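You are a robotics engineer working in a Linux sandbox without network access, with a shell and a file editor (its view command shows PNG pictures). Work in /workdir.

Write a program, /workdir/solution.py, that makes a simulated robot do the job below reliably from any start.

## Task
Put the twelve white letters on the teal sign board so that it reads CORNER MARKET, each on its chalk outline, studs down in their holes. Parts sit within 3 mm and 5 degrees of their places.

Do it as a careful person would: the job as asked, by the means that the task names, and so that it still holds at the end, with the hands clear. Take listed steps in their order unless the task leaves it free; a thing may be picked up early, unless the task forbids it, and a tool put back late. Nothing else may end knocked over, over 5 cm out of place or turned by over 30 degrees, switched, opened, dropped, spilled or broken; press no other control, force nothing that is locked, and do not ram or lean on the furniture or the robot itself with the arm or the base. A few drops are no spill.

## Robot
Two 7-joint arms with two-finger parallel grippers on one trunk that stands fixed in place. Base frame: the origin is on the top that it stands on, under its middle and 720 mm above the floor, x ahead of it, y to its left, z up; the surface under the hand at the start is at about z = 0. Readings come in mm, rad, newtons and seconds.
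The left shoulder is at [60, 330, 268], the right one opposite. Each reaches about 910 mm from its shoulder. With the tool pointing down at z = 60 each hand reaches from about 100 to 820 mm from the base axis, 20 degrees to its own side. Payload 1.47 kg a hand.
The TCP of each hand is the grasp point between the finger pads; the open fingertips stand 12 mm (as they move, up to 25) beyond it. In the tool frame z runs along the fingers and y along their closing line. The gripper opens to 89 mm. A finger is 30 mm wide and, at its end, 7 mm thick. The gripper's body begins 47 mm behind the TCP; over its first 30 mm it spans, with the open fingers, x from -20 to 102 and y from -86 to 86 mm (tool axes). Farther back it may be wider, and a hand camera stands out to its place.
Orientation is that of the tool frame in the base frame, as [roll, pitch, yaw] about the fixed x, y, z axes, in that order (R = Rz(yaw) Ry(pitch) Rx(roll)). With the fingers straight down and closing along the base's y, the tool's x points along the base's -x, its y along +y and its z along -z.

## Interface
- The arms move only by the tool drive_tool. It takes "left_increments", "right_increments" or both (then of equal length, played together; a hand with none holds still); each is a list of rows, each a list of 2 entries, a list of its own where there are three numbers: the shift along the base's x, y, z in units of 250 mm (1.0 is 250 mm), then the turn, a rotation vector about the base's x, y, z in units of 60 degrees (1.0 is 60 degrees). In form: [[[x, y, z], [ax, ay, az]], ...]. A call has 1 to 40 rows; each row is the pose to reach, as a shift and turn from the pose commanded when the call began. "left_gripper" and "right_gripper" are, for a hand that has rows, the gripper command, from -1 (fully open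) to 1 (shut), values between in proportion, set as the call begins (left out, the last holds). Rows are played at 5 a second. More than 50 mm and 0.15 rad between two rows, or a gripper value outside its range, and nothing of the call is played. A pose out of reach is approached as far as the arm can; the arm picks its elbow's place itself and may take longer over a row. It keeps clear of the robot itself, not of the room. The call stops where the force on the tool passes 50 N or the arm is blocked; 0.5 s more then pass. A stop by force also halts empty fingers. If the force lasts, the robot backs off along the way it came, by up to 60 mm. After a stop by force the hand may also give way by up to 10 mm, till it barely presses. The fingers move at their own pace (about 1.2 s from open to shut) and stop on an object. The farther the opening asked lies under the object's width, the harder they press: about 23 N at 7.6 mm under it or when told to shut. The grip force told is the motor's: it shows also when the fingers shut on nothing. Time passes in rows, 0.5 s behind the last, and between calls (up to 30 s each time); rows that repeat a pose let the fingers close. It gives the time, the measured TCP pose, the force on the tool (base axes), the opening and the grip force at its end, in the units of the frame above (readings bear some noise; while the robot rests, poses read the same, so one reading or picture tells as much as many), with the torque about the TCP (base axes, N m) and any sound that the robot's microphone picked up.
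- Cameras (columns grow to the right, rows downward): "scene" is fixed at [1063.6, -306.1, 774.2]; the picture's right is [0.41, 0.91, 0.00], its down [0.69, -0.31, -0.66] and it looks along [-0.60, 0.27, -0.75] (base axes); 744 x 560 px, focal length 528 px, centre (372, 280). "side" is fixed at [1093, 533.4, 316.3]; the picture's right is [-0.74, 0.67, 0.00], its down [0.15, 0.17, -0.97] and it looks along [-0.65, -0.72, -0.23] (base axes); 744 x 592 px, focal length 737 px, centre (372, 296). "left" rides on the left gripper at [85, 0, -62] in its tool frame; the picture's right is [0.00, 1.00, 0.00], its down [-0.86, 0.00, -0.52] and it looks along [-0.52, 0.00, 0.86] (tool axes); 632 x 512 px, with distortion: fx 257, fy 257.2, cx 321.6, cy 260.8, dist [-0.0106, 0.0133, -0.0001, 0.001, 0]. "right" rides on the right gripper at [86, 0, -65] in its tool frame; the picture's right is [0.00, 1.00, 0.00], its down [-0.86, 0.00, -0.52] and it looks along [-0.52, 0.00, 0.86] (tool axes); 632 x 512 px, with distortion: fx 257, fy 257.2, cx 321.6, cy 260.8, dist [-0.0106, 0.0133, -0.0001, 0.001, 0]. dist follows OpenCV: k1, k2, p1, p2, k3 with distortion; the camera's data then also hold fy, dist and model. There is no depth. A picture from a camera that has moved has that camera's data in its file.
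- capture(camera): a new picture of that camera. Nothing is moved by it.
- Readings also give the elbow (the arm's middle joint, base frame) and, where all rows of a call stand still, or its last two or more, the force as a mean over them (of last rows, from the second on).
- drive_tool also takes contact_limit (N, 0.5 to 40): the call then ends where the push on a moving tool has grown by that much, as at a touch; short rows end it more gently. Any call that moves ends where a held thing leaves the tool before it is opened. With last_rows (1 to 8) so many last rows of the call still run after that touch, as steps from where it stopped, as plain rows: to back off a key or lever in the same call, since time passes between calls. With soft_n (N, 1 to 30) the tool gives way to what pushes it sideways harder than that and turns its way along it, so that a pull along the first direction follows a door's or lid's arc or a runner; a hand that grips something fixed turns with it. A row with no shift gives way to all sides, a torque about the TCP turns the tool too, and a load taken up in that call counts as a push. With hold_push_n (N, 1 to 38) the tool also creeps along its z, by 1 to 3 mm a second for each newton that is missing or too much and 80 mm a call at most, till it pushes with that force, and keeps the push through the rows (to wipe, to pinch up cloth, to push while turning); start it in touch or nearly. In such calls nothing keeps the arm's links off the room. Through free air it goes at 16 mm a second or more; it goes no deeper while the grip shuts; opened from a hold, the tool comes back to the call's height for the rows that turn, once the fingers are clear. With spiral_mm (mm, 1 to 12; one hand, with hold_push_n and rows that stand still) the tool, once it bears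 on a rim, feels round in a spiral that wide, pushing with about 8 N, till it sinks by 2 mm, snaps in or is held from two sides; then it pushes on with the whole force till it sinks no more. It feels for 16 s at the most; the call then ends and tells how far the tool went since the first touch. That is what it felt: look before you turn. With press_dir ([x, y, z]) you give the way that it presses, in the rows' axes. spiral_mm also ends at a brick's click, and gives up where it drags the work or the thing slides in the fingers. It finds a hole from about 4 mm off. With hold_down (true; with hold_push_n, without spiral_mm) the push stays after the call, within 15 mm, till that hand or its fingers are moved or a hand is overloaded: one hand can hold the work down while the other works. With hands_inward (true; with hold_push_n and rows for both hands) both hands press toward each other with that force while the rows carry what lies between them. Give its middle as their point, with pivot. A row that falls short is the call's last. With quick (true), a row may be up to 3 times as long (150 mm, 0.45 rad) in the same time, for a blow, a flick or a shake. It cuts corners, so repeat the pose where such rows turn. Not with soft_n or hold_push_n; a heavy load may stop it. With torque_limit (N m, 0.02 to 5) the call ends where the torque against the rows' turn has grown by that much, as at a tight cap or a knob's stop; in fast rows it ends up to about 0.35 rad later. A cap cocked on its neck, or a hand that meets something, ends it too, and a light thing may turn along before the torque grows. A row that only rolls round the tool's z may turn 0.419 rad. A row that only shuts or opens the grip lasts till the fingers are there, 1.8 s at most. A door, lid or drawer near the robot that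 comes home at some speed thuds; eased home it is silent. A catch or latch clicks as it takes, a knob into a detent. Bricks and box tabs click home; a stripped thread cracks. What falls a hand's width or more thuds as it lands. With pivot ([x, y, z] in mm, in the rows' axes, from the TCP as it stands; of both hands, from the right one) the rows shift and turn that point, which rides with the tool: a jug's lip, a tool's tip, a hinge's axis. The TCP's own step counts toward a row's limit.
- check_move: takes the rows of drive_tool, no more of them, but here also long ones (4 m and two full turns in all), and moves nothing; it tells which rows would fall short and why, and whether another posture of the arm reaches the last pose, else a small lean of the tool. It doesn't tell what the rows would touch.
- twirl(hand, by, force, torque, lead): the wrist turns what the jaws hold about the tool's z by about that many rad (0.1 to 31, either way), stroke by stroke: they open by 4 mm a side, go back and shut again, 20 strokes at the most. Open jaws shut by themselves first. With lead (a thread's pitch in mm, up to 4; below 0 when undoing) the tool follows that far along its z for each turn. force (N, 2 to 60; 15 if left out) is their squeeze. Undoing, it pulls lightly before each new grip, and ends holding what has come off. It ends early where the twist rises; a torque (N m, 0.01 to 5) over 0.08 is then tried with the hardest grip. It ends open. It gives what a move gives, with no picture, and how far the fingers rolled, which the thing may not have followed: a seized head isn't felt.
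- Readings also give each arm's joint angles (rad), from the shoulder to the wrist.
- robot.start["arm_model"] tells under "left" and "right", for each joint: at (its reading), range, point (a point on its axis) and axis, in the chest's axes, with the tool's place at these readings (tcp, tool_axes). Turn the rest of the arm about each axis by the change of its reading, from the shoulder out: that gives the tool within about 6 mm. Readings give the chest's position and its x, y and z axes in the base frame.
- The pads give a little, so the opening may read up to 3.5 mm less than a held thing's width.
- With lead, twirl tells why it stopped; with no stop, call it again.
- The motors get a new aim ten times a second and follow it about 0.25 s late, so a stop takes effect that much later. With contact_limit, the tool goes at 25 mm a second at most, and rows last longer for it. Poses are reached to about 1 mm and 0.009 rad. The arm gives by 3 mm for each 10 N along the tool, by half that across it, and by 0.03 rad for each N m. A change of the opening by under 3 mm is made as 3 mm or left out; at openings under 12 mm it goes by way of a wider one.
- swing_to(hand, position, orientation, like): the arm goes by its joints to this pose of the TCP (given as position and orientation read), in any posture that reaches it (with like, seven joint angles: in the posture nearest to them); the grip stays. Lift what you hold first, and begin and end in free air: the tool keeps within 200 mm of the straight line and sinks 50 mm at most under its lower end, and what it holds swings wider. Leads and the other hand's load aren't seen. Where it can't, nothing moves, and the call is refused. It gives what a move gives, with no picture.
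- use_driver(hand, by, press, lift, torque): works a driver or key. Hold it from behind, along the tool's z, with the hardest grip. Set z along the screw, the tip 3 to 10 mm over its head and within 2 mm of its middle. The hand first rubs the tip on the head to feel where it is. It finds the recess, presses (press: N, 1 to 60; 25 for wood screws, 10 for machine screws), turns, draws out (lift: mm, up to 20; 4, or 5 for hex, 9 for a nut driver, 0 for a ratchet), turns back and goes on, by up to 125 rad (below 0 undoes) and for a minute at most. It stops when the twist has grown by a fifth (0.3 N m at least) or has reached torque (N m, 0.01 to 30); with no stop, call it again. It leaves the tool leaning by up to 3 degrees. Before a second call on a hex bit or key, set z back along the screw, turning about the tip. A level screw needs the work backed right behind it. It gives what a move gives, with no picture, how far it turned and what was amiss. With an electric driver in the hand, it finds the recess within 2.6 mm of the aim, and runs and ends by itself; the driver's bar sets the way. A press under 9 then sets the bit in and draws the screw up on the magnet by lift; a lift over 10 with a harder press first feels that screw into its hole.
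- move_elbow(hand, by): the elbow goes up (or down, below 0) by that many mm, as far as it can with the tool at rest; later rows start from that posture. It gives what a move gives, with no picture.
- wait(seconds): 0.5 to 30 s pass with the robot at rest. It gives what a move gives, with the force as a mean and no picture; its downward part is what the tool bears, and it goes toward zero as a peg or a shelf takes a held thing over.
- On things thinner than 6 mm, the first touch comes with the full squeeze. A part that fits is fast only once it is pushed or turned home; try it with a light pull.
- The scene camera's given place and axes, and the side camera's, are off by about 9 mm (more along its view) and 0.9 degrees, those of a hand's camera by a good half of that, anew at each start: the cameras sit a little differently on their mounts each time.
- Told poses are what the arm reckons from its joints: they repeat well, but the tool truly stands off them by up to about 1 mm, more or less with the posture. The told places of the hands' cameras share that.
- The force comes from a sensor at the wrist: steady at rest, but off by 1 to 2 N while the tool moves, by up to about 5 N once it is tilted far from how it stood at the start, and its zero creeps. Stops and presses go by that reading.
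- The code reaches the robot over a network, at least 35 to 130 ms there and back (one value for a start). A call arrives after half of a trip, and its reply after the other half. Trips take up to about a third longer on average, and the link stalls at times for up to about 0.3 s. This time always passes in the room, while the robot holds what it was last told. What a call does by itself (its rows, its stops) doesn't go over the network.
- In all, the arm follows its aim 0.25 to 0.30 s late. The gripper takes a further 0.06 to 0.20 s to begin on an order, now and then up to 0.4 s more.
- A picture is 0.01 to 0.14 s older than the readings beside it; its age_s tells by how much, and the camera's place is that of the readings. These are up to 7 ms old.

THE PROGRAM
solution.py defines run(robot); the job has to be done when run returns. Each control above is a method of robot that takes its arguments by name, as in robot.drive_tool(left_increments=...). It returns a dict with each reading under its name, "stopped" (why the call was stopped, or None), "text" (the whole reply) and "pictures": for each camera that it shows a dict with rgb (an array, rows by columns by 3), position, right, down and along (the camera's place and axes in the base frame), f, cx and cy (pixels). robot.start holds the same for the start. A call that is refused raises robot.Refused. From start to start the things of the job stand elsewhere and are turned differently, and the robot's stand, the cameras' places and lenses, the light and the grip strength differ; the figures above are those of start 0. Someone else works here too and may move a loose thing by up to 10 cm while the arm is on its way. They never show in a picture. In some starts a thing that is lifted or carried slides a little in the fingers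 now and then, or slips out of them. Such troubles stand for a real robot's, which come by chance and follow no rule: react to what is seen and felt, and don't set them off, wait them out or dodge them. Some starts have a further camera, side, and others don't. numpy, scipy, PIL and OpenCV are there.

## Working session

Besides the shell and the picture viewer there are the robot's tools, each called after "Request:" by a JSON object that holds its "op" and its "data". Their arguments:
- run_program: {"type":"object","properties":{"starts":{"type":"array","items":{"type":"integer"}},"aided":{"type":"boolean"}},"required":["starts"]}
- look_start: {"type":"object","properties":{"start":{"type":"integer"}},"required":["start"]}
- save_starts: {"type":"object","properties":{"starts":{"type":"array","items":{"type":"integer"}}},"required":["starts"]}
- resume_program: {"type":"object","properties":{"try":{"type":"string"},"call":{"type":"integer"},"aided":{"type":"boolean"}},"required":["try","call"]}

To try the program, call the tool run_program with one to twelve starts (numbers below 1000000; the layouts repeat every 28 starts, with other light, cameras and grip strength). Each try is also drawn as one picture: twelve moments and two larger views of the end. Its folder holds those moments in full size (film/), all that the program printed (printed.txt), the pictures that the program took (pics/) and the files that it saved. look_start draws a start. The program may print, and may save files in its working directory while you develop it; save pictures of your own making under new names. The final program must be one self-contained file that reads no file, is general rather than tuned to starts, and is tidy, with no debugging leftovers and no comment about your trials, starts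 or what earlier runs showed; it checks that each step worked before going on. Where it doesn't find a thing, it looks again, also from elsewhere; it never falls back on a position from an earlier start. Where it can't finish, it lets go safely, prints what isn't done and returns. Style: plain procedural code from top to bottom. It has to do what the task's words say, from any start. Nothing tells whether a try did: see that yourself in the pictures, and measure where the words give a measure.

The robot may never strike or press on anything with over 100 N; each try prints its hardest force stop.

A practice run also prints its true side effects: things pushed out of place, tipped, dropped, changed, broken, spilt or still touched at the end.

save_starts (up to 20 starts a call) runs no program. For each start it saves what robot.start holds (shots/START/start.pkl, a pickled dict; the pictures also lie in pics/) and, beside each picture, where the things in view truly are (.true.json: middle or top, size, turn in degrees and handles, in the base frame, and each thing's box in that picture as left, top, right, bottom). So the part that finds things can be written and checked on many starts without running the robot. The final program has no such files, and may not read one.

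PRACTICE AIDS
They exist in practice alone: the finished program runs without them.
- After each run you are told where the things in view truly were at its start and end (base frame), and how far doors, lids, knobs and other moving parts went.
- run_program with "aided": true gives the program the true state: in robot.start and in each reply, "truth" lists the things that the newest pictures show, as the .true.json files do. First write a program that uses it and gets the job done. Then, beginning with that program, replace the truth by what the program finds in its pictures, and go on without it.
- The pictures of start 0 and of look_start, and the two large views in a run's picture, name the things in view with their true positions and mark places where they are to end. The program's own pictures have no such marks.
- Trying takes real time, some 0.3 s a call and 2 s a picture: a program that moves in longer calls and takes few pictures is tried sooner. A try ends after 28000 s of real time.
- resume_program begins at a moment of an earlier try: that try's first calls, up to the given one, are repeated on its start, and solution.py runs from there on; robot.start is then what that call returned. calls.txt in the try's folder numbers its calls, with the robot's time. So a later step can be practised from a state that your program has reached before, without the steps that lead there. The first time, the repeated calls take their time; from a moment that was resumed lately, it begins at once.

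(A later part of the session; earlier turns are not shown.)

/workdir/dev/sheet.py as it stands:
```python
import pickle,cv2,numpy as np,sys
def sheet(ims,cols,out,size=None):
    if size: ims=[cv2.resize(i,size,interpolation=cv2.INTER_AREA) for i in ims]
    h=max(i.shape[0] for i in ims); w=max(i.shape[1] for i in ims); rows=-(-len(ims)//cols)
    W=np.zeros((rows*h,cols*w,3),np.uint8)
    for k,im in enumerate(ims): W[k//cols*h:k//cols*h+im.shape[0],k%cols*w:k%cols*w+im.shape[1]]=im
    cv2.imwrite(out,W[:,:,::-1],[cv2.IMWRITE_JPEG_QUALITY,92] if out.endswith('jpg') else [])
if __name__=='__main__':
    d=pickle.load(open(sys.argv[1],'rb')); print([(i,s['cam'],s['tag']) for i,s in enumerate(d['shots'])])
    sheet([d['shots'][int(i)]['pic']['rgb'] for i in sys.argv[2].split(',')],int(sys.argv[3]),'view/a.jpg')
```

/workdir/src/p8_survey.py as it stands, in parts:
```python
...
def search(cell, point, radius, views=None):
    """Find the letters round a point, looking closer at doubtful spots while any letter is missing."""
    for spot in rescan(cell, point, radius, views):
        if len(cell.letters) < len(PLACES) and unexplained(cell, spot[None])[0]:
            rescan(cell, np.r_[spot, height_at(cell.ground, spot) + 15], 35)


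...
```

```bash
cd /workdir; cat src/p8* src/p9*
```

```text
# ---------------------------------------------------------------- getting to know the table

def teal_middle(view):
    """The middle of the teal patch that a picture shows on the table, or None."""
    pixels = np.argwhere(cv2.erode(teal(view).astype(np.uint8), disc(2)))[:, ::-1]
    points = on_level(view, pixels, BOARD_HEIGHT)
    points = points[((points[:, :2] > TABLE[0, 0]) & (points[:, :2] < TABLE[-1, -1])).all(1)]
    return np.median(points, 0) if len(points) > 500 else None


def sweep(cell, hand):
    """Pictures of a hand's half of the table, from high above."""
    room, views = level_top(100), []
    set_opening(cell, hand, 20)
    for row, y in enumerate((60, 220) if hand == "left" else (-110, -280)):
        for x in (790, 620, 450, 280, 120)[::1 - 2 * row]:
            directions = [slanted(tilt, np.pi * (x > 500)) for tilt in (0, 0.3, 0.6)]
            views.append(look(cell, hand, np.array([x, y, 15.0]), directions, 255, room, np.array([0, np.pi])))
    return list(filter(None, views))


def find_board(cell):
    """Roughly where the board lies, seen by the fixed camera or else by the hands' cameras; None if by none."""
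    spot = teal_middle(make_view(cell.robot.start["pictures"]["scene"], "scene", None, 0))
    for hand in HANDS:
        if spot is None:
            spots = [spot for spot in map(teal_middle, sweep(cell, hand)) if spot is not None]
            spot = np.median(spots, 0) if spots else None
    return spot


def calibrate(cell, hand, spot):
    """Measure the board and the mount of a hand's camera together; returns the pictures, or none if that fails."""
    side, sightings = np.pi / 2 * (1 if hand == "left" else -1), []
    set_opening(cell, hand, 20)
    stances = [(0.2, np.pi, 0), (0.5, side, -side), (0.45, -side, -side), (0.45, 0, np.pi), (0.5, np.pi, np.pi),
               (0.3, side, side), (0.4, 0, 0), (0.3, np.pi, -side), (0.3, 0, -side), (0.4, side, 0)]
    for tilt, bearing, roll in stances:
        view = look(cell, hand, spot, [slanted(tilt, bearing)], 220, level_top(45), np.array([roll]))
        pairs = view and match_holes(view)
        if pairs:
            sightings.append((view, *pairs))
            spot = rough_board(*sightings[0])[:3, 3]
        if len(sightings) >= 5:
            board, mount, residual = adjust(sightings)
            if residual < 0.5:
                cell.boards[hand], cell.mount[hand] = board, mount
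                return [view for view, _, _ in sightings]
    return []


def neutral_warmth(cell, views):
    """What white looks like to a camera, judged from the table's wood beside the jig."""
    pixels, warmths = grid(np.arange(4, 630, 4), np.arange(4, 290, 4)), []
    for view in views:
        points = on_level(view, pixels, 0)
        wood = (height_at(cell.ground, points) < 6) & (np.abs(points[:, :2] - (455, 0)) < (335, 380)).all(1)
        warmths.append(sample(chroma(view.rgb), pixels[wood]))
    return np.median(np.concatenate(warmths)) - 0.22


def first_views(cell):
    """Calibrate both cameras and map the table; returns the pictures taken, or none if the board isn't found."""
    spot, views = find_board(cell), []
    for hand in HANDS:
        own = [] if spot is None else calibrate(cell, hand, spot)
        if not own:
            return []
        cell.board = cell.boards[hand].copy()
        cell.board[:3, 3] = np.mean([board[:3, 3] for board in cell.boards.values()], 0)
        cell.ground = jig_heights(cell.board)
        for view in own:
            view.pose = view.told @ cell.mount[hand]
        own += sweep(cell, hand)
        cell.neutral[hand] = neutral_warmth(cell, own)
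        views += [prepare(view, cell.neutral[hand]) for view in own]
    cell.firm = cv2.erode(cell.ground, disc(3))
    map_table(cell, views)
    return views


def views_round(cell, point, distance, count):
    """Pictures of a point from several sides, by the hand whose shoulder is better placed for it."""
    room, views = obstacles(cell), []
    gaps = {hand: norm(point[:2] - cell.arms[hand].point[0, :2]) for hand in HANDS}
    for hand in sorted(HANDS, key=lambda hand: abs(gaps[hand] - 420) + 120 * (hand in cell.parked)):
        outwards = np.angle((point - cell.arms[hand].point[0]) @ [1, 1j, 0])
        for bearing in outwards + np.pi * np.array([0.4, 1, -0.4, 0, 0.7, -0.7]):
            if len(views) < count:
                set_opening(cell, hand, 20)
                view = look(cell, hand, point, [slanted(tilt, bearing) for tilt in (0.45, 0.25)], distance, room)
                views += [view] if view else []
    return views


def others_than(cell, letter):
    return [other for other in cell.letters if other is not letter]


def tracked(cell, letter, pose, views, spread=0.2):
    """The best fit of a letter near a pose, the same way up."""
    tilts = spread * np.r_[[(0, 0, 0)], np.eye(3), -np.eye(3)]
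    others = others_than(cell, letter)
    poses, scores, _ = fit_edges(letter.name, varied(pose, tilts), views, (6, 5, 4, 3), 4.0, cell.board, others)
    poses = np.r_[pose[None], poses[np.argsort(-scores)[:3]]]
    return max(judged(cell, letter.name, poses, views, others), key=lambda fit: fit.score)


def misplacement(cell, letter, pose, hand):
    """How far a pose is from a letter's place on the board, as a share of what is allowed."""
    name, x, y = PLACES[letter.place]
    goals = cell.boards[hand] @ frame(turn(np.outer((0, np.pi)[:1 + (name in REVERSIBLE)], UP)), (x, y, 0))
    distance, angle = apart(goals, pose)
    return np.maximum(distance / 3, angle / np.radians(5)).min()


def recheck(cell, letter, views):
    """Bring what is known of a letter into line with new pictures; it is forgotten if they don't show it there."""
    views = views_of(views, middle(letter.name, letter.pose), 3)
    if len(views) < 2:
        return
    if letter.place is None:
        fit = refit(cell, letter, views, others_than(cell, letter))
    else:
        fit = tracked(cell, letter, letter.pose, views)
    if not is_sure(fit):
        cell.letters = others_than(cell, letter)
    elif letter.place is None or misplacement(cell, letter, fit.pose, views[0].hand) > 0.85:
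        letter.pose, letter.place = fit.pose, None


def rescan(cell, point, radius, views=None):
    """Look anew at all that lies round a point; returns the white spots there that stay in doubt."""
    views = views or views_round(cell, point, 170 + 0.5 * radius, 3 + (radius > 80))
    for letter in list(cell.letters):
        if norm(middle(letter.name, letter.pose)[:2] - point[:2]) < radius:
            recheck(cell, letter, views)
    return find_letters(cell, views, norm(TABLE - point[:2]) < radius + 35) if views else []


def search(cell, point, radius, views=None):
    """Find the letters round a point, looking closer at doubtful spots while any letter is missing."""
    for spot in rescan(cell, point, radius, views):
        if len(cell.letters) < len(PLACES) and unexplained(cell, spot[None])[0]:
            rescan(cell, np.r_[spot, height_at(cell.ground, spot) + 15], 35)


def survey(cell, views=None):
    """Find the letters on the whole table."""
    views = views or [view for hand in sorted(HANDS, key=cell.parked.__contains__) for view in sweep(cell, hand)]
    search(cell, cell.board[:3, 3], np.inf, views)


# ---------------------------------------------------------------- handling a letter

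def retreat(cell, hand):
    """Draw an open hand back along its fingers."""
    drive(cell, hand, cell.aim[hand] @ shift(-BACK_OFF * UP), 15)


def rise(cell, hand, height=LIFT):
    return drive(cell, hand, shift(height * UP) @ cell.aim[hand], 12)


def still_holds(cell, move):
    return cell.readings[move.hand + "_finger_force"] > 5 and opening_of(cell, move.hand) > max(6, 0.6 * move.width)


def take(cell, letter, move):
    """Grip a letter and lift it; returns whether the hand holds it."""
    hand, room = move.hand, obstacles(cell)
    grasp = letter.pose @ move.grip
    joints, cost = reach(cell, hand, grasp[None], obstacles(cell, without=letter), move.swivels)
    before = grasp @ shift(-BACK_OFF * UP)
    set_opening(cell, hand, move.width + 2 * PLAY)
    if not (np.isfinite(cost[0]) and travel(cell, hand, before, solve(cell.arms[hand], before, joints[0])[0], room)):
        return False
    fit = tracked(cell, letter, letter.pose, [capture(cell, hand)])
    distance, angle = apart(fit.pose, letter.pose)
    if not is_sure(fit) or distance > 6 or angle > 0.15:
        return False
    letter.pose = fit.pose
    grasp = letter.pose @ move.grip
    drive(cell, hand, grasp @ shift(-(BACK_OFF - 8) * UP))
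    drive(cell, hand, grasp, 5, contact_limit=4)
    if apart(tool_pose(cell, hand), grasp)[0] > 3.5:
        retreat(cell, hand)
        return False
    drive(cell, hand, cell.aim[hand], opening=0)
    if not still_holds(cell, move) or abs(opening_of(cell, hand) + 1.5 - move.width) > 6:
        set_opening(cell, hand, move.width + 2 * PLAY)
        retreat(cell, hand)
        return False
    cell.held, cell.in_hand = letter, inverse(tool_pose(cell, hand)) @ letter.pose
    rise(cell, hand)
    return True


def fit_held(name, view, in_hand, board):
    """The pose in the tool frame at which a picture shows a held letter, and the share of its edges that show."""
    view.colour_weight = 0.25  # in the hand's shade a letter takes on the colours round it
    centre = shift(middle(name, in_hand))
    slides = grid((-8, 0, 8), (0,), (-8, 0, 8), (0,), np.arange(-4, 5) * 0.15, (0,))
    poses = view.tool @ centre @ nudge(slides) @ inverse(centre) @ in_hand
    for reaches, spacing in (((6, 5, 4, 3), 4.0), ((3, 2.5, 2, 1.5, 1.2, 1, 1, 1), 2.0)):
        poses, scores, shares = fit_edges(name, np.r_[[view.tool @ in_hand], poses], [view], reaches, spacing, board)
        slid = inverse(view.tool @ centre) @ poses @ inverse(in_hand) @ centre
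        scores -= np.abs(np.c_[slid[:, :3, 3], rotvec(slid[:, :3, :3])]) @ (0.7, 2, 0.7, 80, 30, 80)
        order = np.argsort(-scores)
        poses, shares = poses[order][distinct(poses[order], 8, 0.03)], shares[order]
    return inverse(view.tool) @ poses[0], shares[0]


def measure_held(cell, move):
    """Measure how the letter lies in the fingers, and the board if it is below; returns whether the letter shows."""
    if not still_holds(cell, move):
        return False
    view = capture(cell, move.hand)
    in_hand, share = fit_held(cell.held.name, view, cell.in_hand, cell.board)
    follow_board(cell, view)
    if share > 0.36:
        cell.in_hand = in_hand
    return share > 0.36


def replan(cell, move, to_board):
    """Where to carry the held letter, with the grip as it has turned out; None if there is no such place."""
    options = SimpleNamespace(poses=inverse(cell.in_hand)[None], widths=np.array([move.width]), costs=np.zeros(1),
                              kinds=np.zeros(1, int))
    return best_move(cell, move.hand, cell.held, options, options.costs, resting_costs(cell.held.name, options),
                     obstacles(cell), to_board=to_board)


def target_of(cell, move):
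    """The pose that the held letter is to end in; a place on the board goes with the board."""
    return move.target if move.place is None else cell.boards[move.hand] @ move.target


def carry(cell, move):
    """Bring the held letter over its target; returns whether it got there."""
    room, above = obstacles(cell), shift(LIFT * UP) @ target_of(cell, move) @ inverse(cell.in_hand)
    joints, cost = postures(cell, move.hand, above[None], room, SWIVELS[:3])
    return np.isfinite(cost[0]) and travel(cell, move.hand, above, joints[0], room)


def lower(cell, move, offset, step, **options):
    """Move the held letter to an offset from its target; returns how high over the target it then is."""
    drive(cell, move.hand, shift(offset) @ target_of(cell, move) @ inverse(cell.in_hand), step, **options)
    return (tool_pose(cell, move.hand) @ cell.in_hand - target_of(cell, move))[2, 3]


def feel_in(cell, move, offsets):
    """Try the holes at one offset after another, and push home once the studs' tips are in; returns whether home."""
    if lower(cell, move, 35 * UP, 15) > 40:
        return False
    for offset in at_height(offsets, 0):
        if lower(cell, move, offset + (STUD_LENGTH + 4) * UP, 5, contact_limit=4) > STUD_LENGTH + 7:
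            return False
        height = lower(cell, move, offset - 2 * UP, 2, contact_limit=3) if still_holds(cell, move) else np.inf
        if 1 < height < STUD_LENGTH - 1.3:
            height = lower(cell, move, offset / 2 - 2 * UP, 1.5, contact_limit=15)
        if not STUD_LENGTH - 1.3 <= height < STUD_LENGTH + 2:
            return height < 1.8
    return False


def insert(cell, move):
    """Lower the held letter's studs into their holes; returns whether it went home."""
    for offsets in (np.zeros((2, 2)), np.r_[[(0, 0)], 1.4 * circle(6)], np.r_[[(0, 0)], 2.4 * circle(9)]):
        if feel_in(cell, move, offsets):
            return True
        rise(cell, move.hand, LIFT - (tool_pose(cell, move.hand) @ cell.in_hand - target_of(cell, move))[2, 3])
        if not measure_held(cell, move) or apart(move.grip, inverse(cell.in_hand))[1] > 0.25:
            return False
    return False


def set_down(cell, move):
    """Lower the held letter till it touches."""
    lower(cell, move, 45 * UP, 15)
    if lower(cell, move, 8 * UP, 5, contact_limit=3) < 10:
        lower(cell, move, -6 * UP, 2, contact_limit=2)


def release(cell, move):
    """Open the fingers and draw them back; returns whether the letter then shows at its target."""
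    letter, hand = cell.held, move.hand
    drive(cell, hand, cell.aim[hand], opening=min(move.width, opening_of(cell, hand) + 2) + 2 * PLAY)
    retreat(cell, hand)
    view = capture(cell, hand)
    follow_board(cell, view)
    letter.pose, letter.place, cell.held = target_of(cell, move), move.place, None
    fit = tracked(cell, letter, letter.pose, [view])
    if letter.place is None and is_sure(fit):
        letter.pose = fit.pose
        return apart(fit.pose, move.target)[1] < 0.3
    return is_sure(fit) and misplacement(cell, letter, fit.pose, hand) < 0.85


def deliver(cell, move):
    """Carry the held letter to the board or to a stopover and let go; returns whether that went as planned."""
    letter, to_board = cell.held, True
    measured = measure_held(cell, move)
    for _ in range(6):
        onward = measured and replan(cell, move, to_board)
        if not onward:
            break
        if carry(cell, onward):
            measured = measure_held(cell, move)
            distance, angle = apart(inverse(onward.grip), cell.in_hand)
            if not measured or distance > 6 or angle > 0.15:
                continue
            if onward.place is None:
                set_down(cell, onward)
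                return release(cell, onward) and to_board
            if insert(cell, onward):
                return release(cell, onward)
            to_board = False
        measured = measured and still_holds(cell, move)
    back = SimpleNamespace(hand=move.hand, width=move.width, place=None, target=letter.pose)
    if still_holds(cell, move) and carry(cell, back) and still_holds(cell, move):
        set_down(cell, back)
        release(cell, back)
    else:
        letter.pose = tool_pose(cell, move.hand) @ cell.in_hand
        cell.letters, cell.held = others_than(cell, letter), None
    return False


# ---------------------------------------------------------------- the job

def next_move(cell):
    """The loose letter to handle next, and how; letters that have given trouble come last."""
    loose = [letter for letter in cell.letters if letter.place is None and place_poses(cell, "left", letter.name)]
    working = next(hand for hand in HANDS if hand not in cell.parked)
    here = tool_pose(cell, working)[:3, 3]
    loose.sort(key=lambda letter: 1000 * len(letter.failed) + 400 * (letter.pose[2, 2] < 0.8)
               + norm(letter.pose[:3, 3] - here) - 4 * letter.pose[2, 3])
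    for letter in loose:
        move = plan_pick(cell, letter, HANDS)
        if move:
            return letter, move
    return None, None


def check_board(cell):
    """Look at the letters on the board from several sides."""
    for x in (-85, 85):
        rescan(cell, apply(cell.board, np.array([[x, 0, THICK]]))[0], 100)


def missing(cell):
    taken = [letter.place for letter in cell.letters]
    return [name for i, (name, _, _) in enumerate(PLACES) if i not in taken]


def set_letters(cell):
    """Handle one letter after another, till the board is full and checked or nothing helps any more."""
    surveys = 0
    for _ in range(70):
        letter, move = next_move(cell)
        if letter:
            if not (take(cell, letter, move) and deliver(cell, move)):
                letter.failed.append(move.grip)
                search(cell, np.r_[letter.pose[:2, 3], 20], 110)
        elif not missing(cell):
            check_board(cell)
            if not missing(cell):
                return
        elif surveys < 3:
            surveys += 1
            cell.refused = {hand: [] for hand in HANDS}
            survey(cell)
        else:
            return


def run(robot):
    start = robot.start
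    cell = SimpleNamespace(robot=robot, readings=start, arms={hand: make_arm(start, hand) for hand in HANDS},
                           parked=set(), letters=[], held=None, in_hand=None, boards={}, neutral={},
                           mount={hand: np.eye(4) for hand in HANDS}, refused={hand: [] for hand in HANDS})
    cell.aim = {hand: tool_pose(cell, hand) for hand in HANDS}
    views = first_views(cell)
    if not views:
        print("Not done: the sign board wasn't found, so no letter is set.")
        return
    survey(cell, views)
    del views
    set_letters(cell)
    for hand in HANDS:
        park(cell, hand)
    print("Not done: these letters aren't set: " + " ".join(missing(cell)) if missing(cell) else "All letters are set.")
```

```bash
cd /workdir; ls runs; ls runs/011_* | head -40; cat dev/lib.py; cat dev/t8.py; cat dev/a2.py; du -sh runs; df -h . | tail -1; nproc; free -g
```

```text
003_start4
004_start0
005_start24
006_start26
007_start26
007_start32
008_start1
008_start11
008_start12
008_start14
008_start19
008_start22
008_start24
008_start25
008_start5
009_start0
010_start0
011_start1
011_start11
011_start12
011_start2
011_start3
011_start4
011_start5
011_start6
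012_start1
runs/011_start1:
calls.txt
film
film.png
pics
printed.txt
recs.pkl
solution.py

runs/011_start11:
calls.txt
film
film.png
pics
printed.txt
recs.pkl
solution.py

runs/011_start12:
calls.txt
film
film.png
pics
printed.txt
recs.pkl
solution.py

runs/011_start2:
calls.txt
film
film.png
pics
printed.txt
recs.pkl
solution.py

runs/011_start3:
calls.txt
film
film.png
import pickle,time,sys,glob,json
sys.path.insert(0,'/workdir/dev')
from sheet import sheet
for f in sorted(glob.glob('/workdir/src/p*.py')): exec(compile(open(f).read(),f,'exec'))
np.set_printoptions(precision=2,suppress=True,linewidth=200)
def load_views(path):
    D=pickle.load(open(path,'rb')); V=[]
    for s in D['shots']:
        v=make_view(s['pic'],s['cam'],s['tool'],s['opening']); v.tag=s['tag']; v.age=s['pic']['age_s']; V.append(v)
    return D,V
def case(n):
    C=pickle.load(open(f'/workdir/dev/cal_{n}.pkl','rb')); D,V=load_views('/workdir/'+C['path'])
    V=[v for v in V if v.tag!='cal2']
    for v in V: v.pose=v.told@C['cal'][v.hand][1]
    th={}
    for f in glob.glob(f'/workdir/shots/{n%28}/pics/*.true.json'):
        for t in json.load(open(f))['things']:
            if 'letter' in t['name']: th[tuple(t['centre'])]=t
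    return V,C['cal'],list(th.values())
def table_chroma(views,ground):
    out=[]
    for v in views:
        px=grid(np.arange(4,630,4),np.arange(4,290,4)); P=on_level(v,px,0)
        ok=(height_at(ground,P)<6)&(P[:,0]>120)&(P[:,0]<790)&(abs(P[:,1])<380)
        out.append(sample(chroma(v.rgb),px[ok]))
    return np.median(np.concatenate(out))-.22
def setup(n):
    V,cal,T=case(n); board=cal['left'][0].copy(); board[:3,3]=(cal['left'][0][:3,3]+cal['right'][0][:3,3])/2
    cell=SimpleNamespace(board=board,ground=jig_heights(board),letters=[],held=None,clutter=np.zeros(MAP_SIZE,np.float32))
    cell.firm=cv2.erode(cell.ground,disc(3))
    for h in HANDS:
        W=[v for v in V if v.hand==h]; c=table_chroma(W,cell.ground)
        for v in W: rgb=v.rgb.astype(np.uint8); prepare(v,c); v.rgb=rgb
    return cell,V,T
def draw(cell,l,v,half=55,zoom=2.4):
    q=project(v,middle(l.name,l.pose)); half=half*250/norm(v.pose[:3,3]-l.pose[:3,3]); zoom=256/2/half
    M=np.array([[zoom,0,128-zoom*q[0]],[0,zoom,128-zoom*q[1]]]); im=cv2.warpAffine(v.rgb,M,(256,256),flags=cv2.INTER_CUBIC).clip(0,255).astype(np.uint8)
    s=seen_edges(l.name,l.pose[None],v,3.,cell.board,[k for k in cell.letters if k is not l]); P=edges(l.name,3.)[0][s.shows[0]]
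    for p in project(v,apply(l.pose,P))@M[:,:2].T+M[:,2]: cv2.circle(im,tuple((p*16).astype(int)),12,(255,0,0),-1,cv2.LINE_AA,4)
    for p in project(v,apply(l.pose,at_height(np.array(STUDS[l.name]),-10)))@M[:,:2].T+M[:,2]: cv2.circle(im,tuple((p*16).astype(int)),30,(0,0,255),-1,cv2.LINE_AA,4)
    return im
def describe(l):
    c=apply(l.pose,np.array([[0,0,4.]]))[0]
    return c,np.degrees(np.arctan2(l.pose[1,0],l.pose[0,0])),np.degrees(np.arccos(np.clip(l.pose[2,2],-1,1)))
def load_recs(run):
    D=pickle.load(open(f'/workdir/runs/{run}/recs.pkl','rb')); out=[]
    for r in D['recs']:
        v=SimpleNamespace(**r); v.raw=cv2.imdecode(r['png'],1); v.rgb=v.raw.astype(np.float32); v.inside=np.unpackbits(r['inside']).reshape(v.raw.shape[:2]).astype(bool)
        v.letters=[SimpleNamespace(name=n,pose=p,place=k) for n,p,k in r['letters']]; out.append(v)
    return D,out
def overlay(v,name,poses,board,half=50,size=384):
    q=project(v,middle(name,poses[0])); half=half*257/norm(v.pose[:3,3]-middle(name,poses[0])); zoom=size/2/half
    M=np.array([[zoom,0,size/2-zoom*q[0]],[0,zoom,size/2-zoom*q[1]]]); im=cv2.warpAffine(v.raw,M,(size,size),flags=cv2.INTER_CUBIC)
    for pose,col in zip(poses,[(255,0,0),(0,90,255),(0,200,0)]):
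        s=seen_edges(name,pose[None],v,3.,board,[]); P=edges(name,3.)[0][s.shows[0]]
        for p in project(v,apply(pose,P))@M[:,:2].T+M[:,2]: cv2.circle(im,tuple((p*16).astype(int)),12,col,-1,cv2.LINE_AA,4)
    cv2.putText(im,'%s %d'%(v.tag,v.no),(4,16),0,.5,(255,255,0),1)
    return im
def d6(a,b): return '%s %s'%(a[:3,3]-b[:3,3],np.degrees(rotvec(a[:3,:3]@b[:3,:3].T)))
exec(open('/workdir/dev/lib.py').read())
import os
if os.path.exists('/tmp/grips.pkl'):
    GG,RR=pickle.load(open('/tmp/grips.pkl','rb')); grips=GG.get; routes=RR.get
else: pickle.dump(({n:grips(n) for n in OUTLINES},{n:routes(n) for n in OUTLINES}),open('/tmp/grips.pkl','wb'))
def load_cell(n):
    cell=pickle.load(open(f'dev/cell_{n}.pkl','rb')); st=pickle.load(open(f'shots/{n%28}/start.pkl','rb'))
    cell.arms={h:make_arm(st,h) for h in HANDS}; cell.readings=st; cell.boards={h:cell.board for h in HANDS}; cell.parked={'left'}
    return cell
def one(n):
    cell=load_cell(n); out=[]; t0=time.time()
    while True:
        todo=sorted([l for l in cell.letters if l.place is None],key=lambda l:(l.pose[2,2]<.8, norm(l.pose[:2,3]-[400,-100])))
        if not todo: break
        for l in todo:
            m=plan_pick(cell,l,HANDS)
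            if m: break
            out.append('FAIL %s %s'%(l.name,describe(l)))
        else: break
        c,y,ti=describe(l)
        out.append('%s(%d,%d,t%d)%s L%d w%d c%.1f>%s'%(l.name,c[0],c[1],ti,m.hand[0],np.degrees(lean_of(l.pose@m.grip)),m.width,m.cost,('P L%d'%np.degrees(lean_of(m.target@m.grip))) if m.place is not None else '(%d,%d)L%d'%(*m.target[:2,3],np.degrees(lean_of(m.target@m.grip)))))
        l.pose=m.target; l.place=m.place; cell.parked={HANDS[m.hand=='left']}
        if len(out)>40: break
    return n,round(time.time()-t0),len(out),' | '.join(o for o in out if 'FAIL' in o or not o.endswith('P L0') or float(o.split(' c')[1].split('>')[0])>1.8)
if __name__=='__main__':
    from multiprocessing import Pool
    cv2.setNumThreads(1)
    for o in Pool(2).imap(one,[int(a) for a in sys.argv[1].split(',')] if len(sys.argv)>1 else [1,5,11,12,14,19,22,24,25,26,32]): print(*o,flush=True)
exec(open('/workdir/dev/lib.py').read())
D,R=load_recs(sys.argv[1]); ims=[]
for n in map(int,sys.argv[2].split(',')):
    for v in R:
        if v.no==n:
            prepare(v,D['neutral'][v.hand]); ims.append(overlay(v,v.name,[v.fit]+([v.start] if len(sys.argv)>3 else []),D['boards'][v.hand]))
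sheet(ims,4,'view/a.jpg')
1.7G	runs
/dev/vda        252G  3.5G   78G   5% /
2
               total        used        free      shared  buff/cache   available
Mem:               3           0           3           0           0           3
Swap:              0           0           0
```

View /workdir/start0/pics/000_scene.png

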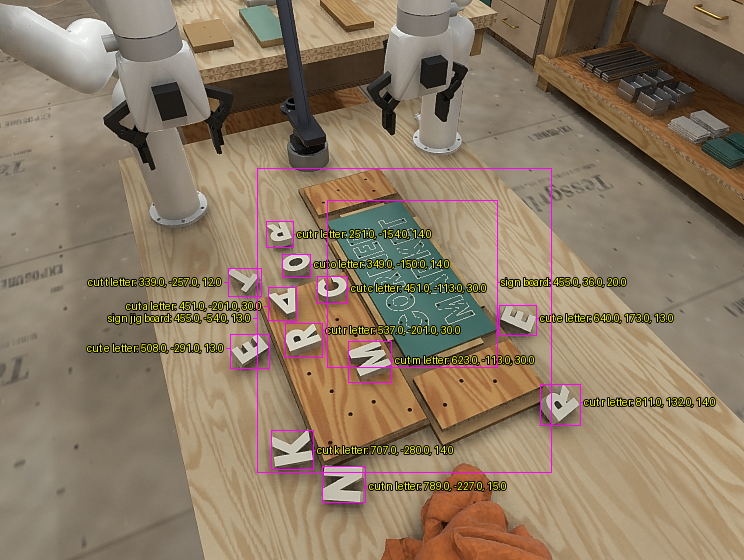

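```bash
cd /workdir; cut -c1-260 runs/011_start1/printed.txt | grep -v "track \|lower \|drift" | head -90
```

```text
[30 90|86] cal left [405.2  35.9  26.3] yaw 0.07 mount [-1.8  0.5  8.1] [-0.5 -0.1  0.4] neutral 0.13
[30 90|86] cal right [405.8  35.5  25.4] yaw -0.01 mount [-0.4  0.7 -4.3] [-0.4  0.1 -0.3] neutral 0.15
[30 90|153] rescan [405.5  35.7] inf n 12 gone [] new ['R(699,169,14 y-5 t19)132/0.68', 'R(320,-123,14 y-6 t0)104/0.67', 'R(328,-248,14 y46 t18)140/0.72', 'A(509,-286,11 y86 t14)80/0.57', 'E(791,-14,13 y162 t179)119/0.60', 'O(38,178,14 y153 t179)131/0.62', 'C(
[30 90|172] TAKE N(659,-114,30 y-180 t0) lean 0 right w56 c0.4 -> 3 lean 0
[31 126|200]   stop: drive_tool stopped in row 5 (right hand): the held thing left the tool; the commanded pose is now the measured one | clock: 126.2 left_position: [362.0, 536.4, 392.7] left_orientation: [3.082, -0.288, 0.799] left_wrist_force: [0.6, -0.3, 0
[31 126|200]   held False [0. 0. 0.] [0. 0. 0.] 164/0.76 w 6.5
[31 126|200]   deliver FAILED
[35 135|211] rescan [ 659.7 -113.7] 110 n 12 gone [] new ['N(659,-114,29 y1 t0)120/0.71'] doubts []
[35 135|211] TAKE N(659,-114,29 y1 t0) lean 0 right w46 c0.5 -> 3 lean 0
[37 147|224]   held True [-0.2  0.9  0.5] [-0.7  0.  -0.3] 94/0.61 w 45.6
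[38 150|227]   held True [-0.3  0.1  0.4] [0.6 0.  0.2] 176/0.74 w 45.6
[39 158|244] TAKE C(401,-113,30 y-180 t0) lean 0 right w47 c0.7 -> 0 lean 0
[41 173|259]   held True [-1.6  0.2  0.7] [ 0.3 -0.9 -0.7] 119/0.65 w 47.3
[42 175|262]   held True [ 0.6 -0.  -0. ] [-0.1  0.2  0.4] 179/0.79 w 47.3
[43 184|283] TAKE R(320,-123,14 y-6 t0) lean 0 right w56 c0.8 -> 5 lean 0
[45 200|297]   held True [ 0.1 -0.4 -0.1] [-0.4 -0.1 -0.1] 122/0.68 w 56.1
[46 204|304]   held True [-0.5  0.   0.5] [0.1 0.2 0.2] 159/0.72 w 56.1
[47 212|321] TAKE T(232,-120,12 y75 t17) lean 6 right w56 c0.9 -> 11 lean 15
[49 226|332]   held True [-1.2 -0.   0.4] [-1.1 -0.4 -0.9] 68/0.55 w 56.1
[50 230|337]   held True [-0.1 -0.1 -0.6] [0.6 1.1 0.5] 141/0.71 w 56.1
[51 238|352] TAKE R(328,-248,14 y46 t18) lean 10 right w56 c0.7 -> 8 lean 15
[53 248|361]   held True [ 0.1 -0.   0. ] [-0.   0.9 -0.1] 161/0.81 w 56.1
[54 251|365]   held True [-0.7 -0.2 -0.2] [-0.3 -0.3  0.1] 152/0.72 w 56.1
[55 258|379] TAKE R(699,169,14 y-5 t19) lean 17 left w40 c5.2 -> [529.2 232.6] lean 17
[57 272|392]   held True [-0.6  0.7  0.8] [ 0.4 -0.1  0. ] 116/0.69 w 39.4
[58 274|396]   held True [ 0.4  0.3 -0.3] [-0.5 -0.5 -0.1] 130/0.74 w 39.4
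[59 282|405] TAKE R(532,234,14 y-61 t19) lean 19 left w56 c0.7 -> 2 lean 0
[61 294|416]   held True [ 0.2  0.8 -0.1] [ 0.3  0.2 -0.3] 63/0.52 w 56.1
[62 297|421]   held True [ 0.2 -0.5 -0.3] [-0.1 -0.6  0.1] 162/0.77 w 56.1
[63 305|440] TAKE E(404,-299,13 y-29 t22) lean 22 left w56 c0.9 -> 4 lean 0
[65 321|456]   held True [-0.1  0.7 -0.2] [ 0.  -0.  -0.1] 79/0.59 w 56.1
[65 321|456]   replan left w56 c0.4 -> 10 lean 0
[66 325|463]   held True [ 0.1 -0.3 -0.3] [-0.  -0.6 -0.1] 173/0.83 w 56.1
[67 332|486] TAKE A(509,-286,11 y86 t14) lean 28 left w56 c1.1 -> 7 lean 15
[69 347|504]   held True [-0.2 -0.1  0.2] [-0.1  0.1 -0.3] 80/0.55 w 56.1
[70 350|510]   held True [0.1 0.3 0.1] [ 0.  -0.1  0.1] 150/0.72 w 56.1
[71 359|542] TAKE M(734,-163,16 y-135 t21) lean 20 right w56 c2.3 -> 6 lean 30
[73 378|569]   held True [-1.2  0.5  1.7] [-1.  -2.7 -0.1] 164/0.75 w 56.1
[74 382|579]   held True [-0.7 -1.3 -0.2] [ 0.9 -0.   0.6] 216/0.83 w 56.1
[75 392|642] TAKE K(707,-294,14 y26 t17) lean 17 right w56 c0.7 -> 9 lean 0
[77 408|666]   held True [-0.3 -0.3 -0.1] [0.3 0.1 0.1] 84/0.56 w 56.1
[78 411|675]   held True [-0.1 -0.   2.1] [-0.3 -3.5 -0.4] 164/0.74 w 56.1
[79 419|708] TAKE O(38,178,14 y153 t179) lean 16 right w56 c16.4 -> [303. 237.] lean 15
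[81 434|729]   held True [-0.6 -0.   0.7] [ 0.8 -0.5  1.6] 62/0.55 w 55.8
[81 436|732]   stop: swing_to stopped (right hand): the held thing left the tool; the commanded pose is now the measured one | clock: 435.7 left_position: [362.3, 536.5, 392.6] left_orientation: [2.911, -0.183, 1.513] left_wrist_force: [0.5, -0.5, 0.3] left_ft
[81 436|732]   swing FAILED
[81 436|732]   travel FAILED
[81 436|732]   carry FAILED
[81 436|732]   deliver FAILED
[85 447|751] rescan [302.2 235.9] 110 n 12 gone [] new ['O(310,230,13 y-10 t180)134/0.64'] doubts []
[85 447|752] TAKE O(310,230,13 y-10 t180) lean 30 right w56 c12.5 -> [334.  282.9] lean 60
[85 451|757]   REFUSED it found no way there; nothing moved
[85 451|757]   swing FAILED
[85 451|757]   travel FAILED
[85 451|757]   take FAILED
[89 461|772]   recheck O(310,230,13 y-10 t180) None -> O(310,230,13 y170 t179)
[89 461|772] rescan [310.3 230.2] 110 n 12 gone [] new [] doubts []
[89 461|772] TAKE E(791,-14,13 y162 t179) lean 30 right w30 c13.3 -> [420.1 290.1] lean 60
[91 473|842]   held True [ 0.1  0.  -1.9] [0.4 0.2 0.2] 50/0.52 w 29.2
[91 473|842]   travel FAILED
[91 473|842]   carry FAILED
[91 473|843]   REFUSED it found no way there; nothing moved
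[91 473|843]   swing FAILED
[91 473|843]   travel FAILED
[91 473|843]   carry FAILED
[91 473|843]   carry FAILED
[91 473|844]   carry FAILED
[91 473|844]   carry FAILED
[91 473|844]   carry FAILED
[91 473|844]   carry FAILED
[91 473|844]   deliver FAILED
[95 491|872] rescan [791. -14.] 110 n 11 gone [] new [] doubts []
[95 491|873] TAKE O(310,230,13 y170 t179) lean 29 left w56 c13.0 -> [541.  288.9] lean 60
[97 503|893]   held True [-1.  -0.5  0.4] [-1.5 -0.1 -1.2] 70/0.59 w 55.8
[97 507|899]   stop: swing_to stopped (left hand): the held thing left the tool; the commanded pose is now the measured one | clock: 507.2 left_position: [494.7, 250.6, 116.0] left_orientation: [-2.74, -0.206, 1.206] left_wrist_force: [-0.5, 0.4, 0.0] left_ft_
[97 507|899]   swing FAILED
[97 507|899]   travel FAILED
[97 507|899]   carry FAILED
[97 507|899]   deliver FAILED
[101 516|916] rescan [490.3 254.1] 110 n 10 gone [] new [] doubts [[511.0, 380.0], [443.0, 127.0], [497.0, 117.0], [471.0, 384.0]]
[104 524|930] rescan [511.1 379.7] 35 n 10 gone [] new [] doubts [[541.0, 413.0]]
[107 530|941] rescan [443.  127.5] 35 n 10 gone [] new [] doubts [[450.0, 98.0], [400.0, 100.0]]
[110 536|952] rescan [497.4 117.1] 35 n 10 gone [] new [] doubts []
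[113 542|964] rescan [471.4 384.2] 35 n 10 gone [] new [] doubts [[509.0, 413.0]]
[133 592|1060] rescan [405.5  35.7] inf n 10 gone [] new [] doubts [[-31.0, 337.0], [-27.0, -326.0], [1015.0, 247.0], [814.0, 395.0], [118.0, 407.0], [292.0, 409.0], [353.0, 38.0], [394.0, 26.0], [415.0, 408.0], [54.0, -416.0], [1000.0, 246.0], [-37.0, -341.0]
[133 600|1074]   travel FAILED
[133 603|1081]   REFUSED it found no way there; nothing moved
[133 603|1081]   swing FAILED
[133 603|1081]   travel FAILED
[133 603|1081]   travel FAILED
```

```bash
cd /workdir; cat dev/exp1.py; cut -c1-250 runs/010_start0/printed.txt | tail -70
```

```text
def holes_off(cell,hand):
    pic=cell.robot.capture(camera=hand)['pictures'][hand]; v=_mv(pic,hand,tool_pose(cell,hand),opening_of(cell,hand)); v.pose=v.told@cell.mount[hand]
    B=cell.boards[hand]; sp=dark_spots(v); H=apply(B,HOLES); P=on_level(v,sp,B[2,3]); d=norm(P[:,None]-H); ok=d.min(1)<3.5
    return np.median((P-H[d.argmin(1)])[ok],0)[:2]
def set_letters(cell):
    np.set_printoptions(precision=2)
    l=next(l for l in cell.letters if l.name=='R' and l.pose[2,3]>20)
    op=grips('R'); c=op.costs+crowding(l.pose@op.poses,op.widths,obstacles(cell,l))+1e3*(lean_of(op.poses)>.01)
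    c[c>100]=np.inf
    m=best_move(cell,'right',l,op,c,routes('R').resting,obstacles(cell,l),(0.,))
    assert take(cell,l,m) and measure_held(cell,m) and carry(cell,m)
    h=m.hand; T=m.target; _log('inhand',cell.in_hand[:3,3],'holes',holes_off(cell,h),'toolx',cell.aim[h][:3,0])
    def go(dx,dy,z,step,**k):
        p=shift((dx,dy,z))@T@inverse(cell.in_hand); r=_drive(cell,h,p,step,**k); return r
    def where(): return (tool_pose(cell,h)@cell.in_hand-T)[:3,3]
    def F(): return np.array(cell.readings[h+'_wrist_force'])
    for dx,dy in ((0,0),(0,.5),(0,-.5),(0,1),(0,-1),(.5,0),(-.5,0),(1,0),(-1,0),(0,1.6),(1.6,0)):
        go(dx,dy,25,15); go(dx,dy,14,5); a=where(); go(dx,dy,-2,2,contact_limit=3); b=where(); f=F()
        _drive(cell,h,shift(25*UP)@cell.aim[h],10)
        _log('probe',dx,dy,'at',a,'stop',b,f,'holes',holes_off(cell,h))
    for name,k in (('plain',dict(contact_limit=15)),('soft',dict(soft_n=1.5,contact_limit=15)),('soft1',dict(soft_n=1)),('push',dict(hold_push_n=8,soft_n=1.5))):
        for dx,dy in ((0,1.2),(-1.2,0),(.9,-.9)):
            go(dx,dy,25,15); go(dx,dy,14,5); a=where(); t0=_t.time(); c0=cell.readings['clock']
            try:
                if name=='push':
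                    go(dx,dy,-2,2,contact_limit=3)
                    command(cell,'drive_tool',right_increments=[[[0,0,0],[0,0,0]]]*10,**k); cell.aim[h]=tool_pose(cell,h)
                else: go(dx,dy,-1,1.5,**k)
            except cell.robot.Refused as e: continue
            b=where(); f=F(); st=cell.readings['stopped']; dt=_t.time()-t0,cell.readings['clock']-c0
            cell.aim[h]=tool_pose(cell,h); _drive(cell,h,shift(25*UP)@cell.aim[h],10)
            _log(name,dx,dy,'at',a,'stop',b,f,np.round(dt),st and st[:90],'holes',holes_off(cell,h))
    measure_held(cell,m)
[30 91|75] cal left [454.9  35.5  26.4] yaw 0.01 mount [  0.6   6.5 -15. ] [ 0.1 -0.   0.4] neutral 0.03
[30 91|75] cal right [454.9  35.6  25.6] yaw -0.01 mount [ 2.8 -0.4  6.8] [ 0.1 -0.2 -0.7] neutral 0.15
[30 91|93] rescan [454.9  35.5] inf n 12 gone [] new ['O(349,-150,14 y5 t0)130/0.71', 'R(810,132,14 y-169 t19)155/0.75', 'R(537,-201,30 y-180 t1)84/0.55', 'E(508,-292,13 y-160 t21)143/0.68', 'A(451,-201,30 y-90 t0)68/0.56', 'R(251,-155,14 y-92 t1)106
[30 91|98] TAKE R(537,-201,30 y-180 t1) lean 1 right w56 c0.5 -> 2 lean 0
[31 117|114]   track R 1 [ 0.48 -0.1  -0.06] [-0.27 -0.49  0.2 ] 118/0.70
[31 123|121]    drive True off [0.45 0.33 0.31] F [ 0.2 -0.4  0.2] w 56.0 None
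[32 124|125]   held True [-0.43  0.24  0.42] [ 0.19 -0.35 -0.52] 70/0.55 w 56.0
[33 126|128]   held True [-0.11  0.1  -0.14] [-0.08 -0.04 -0.15] 137/0.72 w 56.0
[33 126|128] inhand [-5.57  0.68 27.69] holes [ 0.02 -0.22] toolx [ 1.   -0.    0.01]
[33 132|138] probe 0 0 at [-0.3  -0.16 13.71] stop [-0.    0.04  6.71] [-0.1 -0.1  0.2] holes [-0.11  0.26]
[33 137|151] probe 0 0.5 at [-0.02  0.29 13.69] stop [0.08 0.04 0.19] [ 0.2 -0.1  0.5] holes [0.27 0.29]
[33 143|164] probe 0 -0.5 at [-0.51  0.09 14.11] stop [-0.31  0.09 -0.39] [0.4 0.1 0.4] holes [0.26 0.09]
[33 148|175] probe 0 1 at [-0.09  1.05 14.25] stop [0.05 0.35 6.76] [ 0.  -0.4 -0.1] holes [0.41 0.12]
[33 154|186] probe 0 -1 at [ 0.04 -0.56 14.12] stop [ 0.24 -0.36  7.02] [ 0.2  0.  -0.4] holes [0.19 0.03]
[33 160|200] probe 0.5 0 at [-0.14  0.04 13.  ] stop [0.06 0.24 0.3 ] [ 0.  -0.2  0.3] holes [0.31 0.17]
[33 166|215] probe -0.5 0 at [-0.46  0.1  13.09] stop [-0.36 -0.14 -0.01] [0.2 0.4 0.6] holes [-0.1   0.15]
[33 171|226] probe 1 0 at [ 0.85 -0.11 13.6 ] stop [0.25 0.19 7.  ] [-0.3  0.  -0.3] holes [0.05 0.27]
[33 177|240] probe -1 0 at [-0.36 -0.42 14.12] stop [-0.06 -0.02 -0.08] [0.3 0.1 0.5] holes [-0.02  0.18]
[33 182|252] probe 0 1.6 at [-0.52  1.42 13.36] stop [-0.12  0.72  7.86] [ 0.  -0.4 -0.1] holes [0.28 0.32]
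[33 187|261] probe 1.6 0 at [ 1.56  0.44 14.1 ] stop [1.86 0.94 9.8 ] [0.5 0.  0. ] holes [0.04 0.21]
[33 193|275] plain 0 1.2 at [-0.46  0.94 13.92] stop [-0.2   0.49 -0.19] [ 0.7 -0.5  0.9] [7. 3.] None holes [0.22 0.84]
[33 199|291] plain -1.2 0 at [-0.79  0.41 13.28] stop [-1.09  0.23 -0.21] [ 0.1 -0.6  2.4] [9. 3.] None holes [-0.65  0.46]
[33 205|306] plain 0.9 -0.9 at [ 0.54 -0.86 12.62] stop [ 0.3  -0.16 -0.29] [-2.7 -1.   4.7] [9. 3.] None holes [0.25 0.18]
[33 211|321] soft 0 1.2 at [ 0.26  1.04 11.8 ] stop [ 0.08  0.54 -0.3 ] [-1.1 -1.7  4.6] [8. 3.] None holes [0.35 0.5 ]
[33 217|336] soft -1.2 0 at [-1.49  0.78 10.59] stop [-1.02  0.34 -0.4 ] [-0.5 -1.2  6.5] [9. 3.] None holes [-0.69  0.44]
[33 223|356] soft 0.9 -0.9 at [ 0.81 -0.72 10.39] stop [ 0.04 -0.81 -0.22] [-3.4 -0.9  9. ] [12.  3.] None holes [ 0.24 -0.69]
[33 229|376] soft1 0 1.2 at [ 0.05  0.93 13.8 ] stop [0.87 1.8  9.4 ] [-0.8 -0.8 14.5] [11.  3.] None holes [-0.07 -0.63]
[33 235|392] soft1 -1.2 0 at [-1.7   0.09 13.21] stop [-1.06 -0.11 -0.52] [ 0.  -1.3  2.7] [9. 3.] None holes [-0.55 -0.42]
[33 241|408] soft1 0.9 -0.9 at [ 1.21 -0.91 13.39] stop [2.31 0.34 8.79] [-2.2 -2.2 16.3] [9. 3.] None holes [-0.53 -0.64]
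[33 248|427]   stop: drive_tool None | clock: 248.0 left_position: [362.4, 536.9, 392.3] left_orientation: [3.082, -0.288, 0.792] left_wrist_force: [-0.6, -0.1, 0.7] left_mean force: [-0.42, -0.07, 0.65] left_ft_torque: [-0.01, -0.07, -0.01] left_gri
[33 249|432] push 0 1.2 at [-0.72  0.84 13.8 ] stop [-0.29  0.1  -1.05] [ 0.4 -0.2  5.5] [16.  5.] None holes [-0.23 -0.29]
[33 257|460]   stop: drive_tool None | clock: 256.7 left_position: [362.4, 536.9, 392.3] left_orientation: [3.082, -0.288, 0.792] left_wrist_force: [-0.4, 0.0, 0.7] left_mean force: [-0.36, -0.08, 0.64] left_ft_torque: [-0.02, -0.03, -0.01] left_grip
[33 258|465] push -1.2 0 at [-1.41  0.26 13.27] stop [-0.43 -0.3  -1.25] [-0.1  0.6  7.3] [24.  5.] None holes [-0.12 -0.28]
[33 264|481]   stop: drive_tool None | clock: 264.4 left_position: [362.4, 536.9, 392.3] left_orientation: [3.082, -0.288, 0.792] left_wrist_force: [-0.3, 0.2, 0.6] left_mean force: [-0.31, -0.05, 0.63] left_ft_torque: [-0.03, -0.04, -0.02] left_grip
[33 266|484] push 0.9 -0.9 at [ 1.05 -0.77 14.36] stop [2.64 0.09 8.63] [0.5 1.  7. ] [14.  4.] None holes [-0.24 -0.4 ]
[34 266|485]   held True [ 0.19  0.01 -1.19] [-0.37 -1.74  0.06] 160/0.79 w 56.0
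Not done: these letters aren't set: C O R N E R M A R K E T
```

```bash
cd /workdir; python3 -c "
import pickle
s=pickle.load(open('shots/0/start.pkl','rb')); print(s['arm_model']['left']['range'], s['arm_model']['right']['range'])"; grep -rh check_move runs/*/calls.txt | head -3; grep -h "left the tool" runs/011_*/printed.txt | cut -c1-100; grep -h "lower" runs/011_*/printed.txt | python3 -c "
import sys,re,collections
L=[l for l in sys.stdin]
import numpy as np
h3=[float(re.search(r' h (\S+)',l).group(1)) for l in L if re.search(r'\] 3 h',l)]
h15=[float(re.search(r' h (\S+)',l).group(1)) for l in L if re.search(r'\] 15 h',l)]
print(np.sort(h3)); print(np.sort(h15))"; grep -n "NO PLAN" runs/011_*/printed.txt | cut -c1-120 | head; tail -5 runs/011_start6/printed.txt | cut -c1-300
```

```text
[[-3.05433, 3.05433], [-2.02458, 2.05949], [-3.05433, 3.05433], [-0.05236, 3.15905], [-3.05433, 3.05433], [-1.65806, 3.10669], [-3.05433, 3.05433]] [[-3.05433, 3.05433], [-2.02458, 2.05949], [-3.05433, 3.05433], [-0.05236, 3.15905], [-3.05433, 3.05433], [-1.65806, 3.10669], [-3.05433, 3.05433]]
47 42.5 s check_move
[31 126|200]   stop: drive_tool stopped in row 5 (right hand): the held thing left the tool; the com
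[81 436|732]   stop: swing_to stopped (right hand): the held thing left the tool; the commanded pose
[97 507|899]   stop: swing_to stopped (left hand): the held thing left the tool; the commanded pose 
[164 724|1329]   stop: swing_to stopped (right hand): the held thing left the tool; the commanded po
[83 455|914]   stop: swing_to stopped (right hand): the held thing left the tool; the commanded pose
[88 476|940]   stop: drive_tool stopped in row 5 (right hand): the held thing left the tool; the com
[88 475|859]   stop: swing_to stopped (left hand): the held thing left the tool; the commanded pose 
[94 502|895]   stop: swing_to stopped (left hand): the held thing left the tool; the commanded pose 
[104 551|964]   stop: swing_to stopped (left hand): the held thing left the tool; the commanded pose
[109 576|992]   stop: drive_tool stopped in row 5 (left hand): the held thing left the tool; the com
[-0.8 -0.5 -0.5 -0.4 -0.4 -0.4 -0.3 -0.3 -0.3 -0.3 -0.3 -0.3 -0.3 -0.2
 -0.2 -0.2 -0.1 -0.1 -0.1 -0.1  0.   0.1  0.1  0.1  0.1  0.2  0.2  0.2
  0.2  0.2  0.3  0.3  0.3  0.4  0.4  0.4  0.4  0.4  0.4  0.5  0.5  0.6
  0.7  0.7  1.4  1.5  1.7  1.7  2.   2.1  2.3  2.9  3.7  4.9  5.   6.
  6.1  6.1  6.2  6.3  6.3  6.3  6.4  6.4  6.4  6.5  6.5  6.6  6.6  6.6
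  6.6  6.7  6.7  6.7  6.7  6.8  6.8  6.8  6.8  6.9  6.9  6.9  7.   7.
  7.1  7.2  7.2  7.2  7.2  7.3  7.3  7.3  7.3  7.5  7.5  7.6  7.6  7.6
  7.8  7.8  7.9  7.9  8.1  8.3  8.3  8.5  8.7  8.8  8.8  8.8  9.   9.
  9.2  9.2  9.2  9.2  9.2  9.2  9.2  9.2  9.2  9.3  9.3  9.3  9.3  9.3
  9.4  9.4  9.4  9.4  9.5  9.5  9.5  9.5  9.6  9.6  9.8  9.8 10.  10.2
 10.6 10.8 10.8 10.8 10.9 11.  11.  11.  11.2 11.3 11.4 11.5 13.5]
[-1.  -0.9 -0.8 -0.7 -0.7 -0.7 -0.6 -0.5 -0.5 -0.5 -0.4 -0.4 -0.3 -0.3
 -0.3 -0.3 -0.3 -0.2 -0.2 -0.2 -0.2 -0.2 -0.2 -0.2 -0.1 -0.1 -0.1 -0.1
 -0.1  0.  -0.   0.   0.   0.1  0.1  0.1  0.1  0.1  0.1  0.2  0.2  0.2
  0.3  0.5  0.9  1.4  1.5  1.7  1.9  2.4  2.4  5.4  5.6  5.6  5.8  6.2
  6.2  6.4  6.9  7.1  7.5  8. ]
runs/011_start6/printed.txt:90:[78 421|784]   NO PLAN T(708,-263,13 y-64 t180)
runs/011_start6/printed.txt:101:[86 460|840]   NO PLAN T(708,-263,13 y-64 t180)
runs/011_start6/printed.txt:149:[120 616|1055]   NO PLAN T(708,-263,13 y-64 t180)
runs/011_start6/printed.txt:157:[124 642|1135]   NO PLAN T(708,-263,13 y-64 t180)
runs/011_start6/printed.txt:170:[144 696|1218]   NO PLAN T(708,-263,13 y-64 t179)
runs/011_start6/printed.txt:183:[164 745|1287]   NO PLAN T(708,-263,13 y-64 t179)
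runs/011_start6/printed.txt:196:[184 796|1350]   NO PLAN T(708,-263,14 y-64 t180)
[184 796|1349]   track N 3 [ 0.  -0.1  1.1] [-0.5 -0.3  0.1] 154/0.64
[184 796|1349]   track R 3 [0.6 0.1 0.1] [-0.1  0.4 -0.3] 112/0.66
[184 796|1349] rescan [405.   35.9] inf n 12 gone [] new [] doubts []
[184 796|1350]   NO PLAN T(708,-263,14 y-64 t180)
Not done: these letters aren't set: T
```

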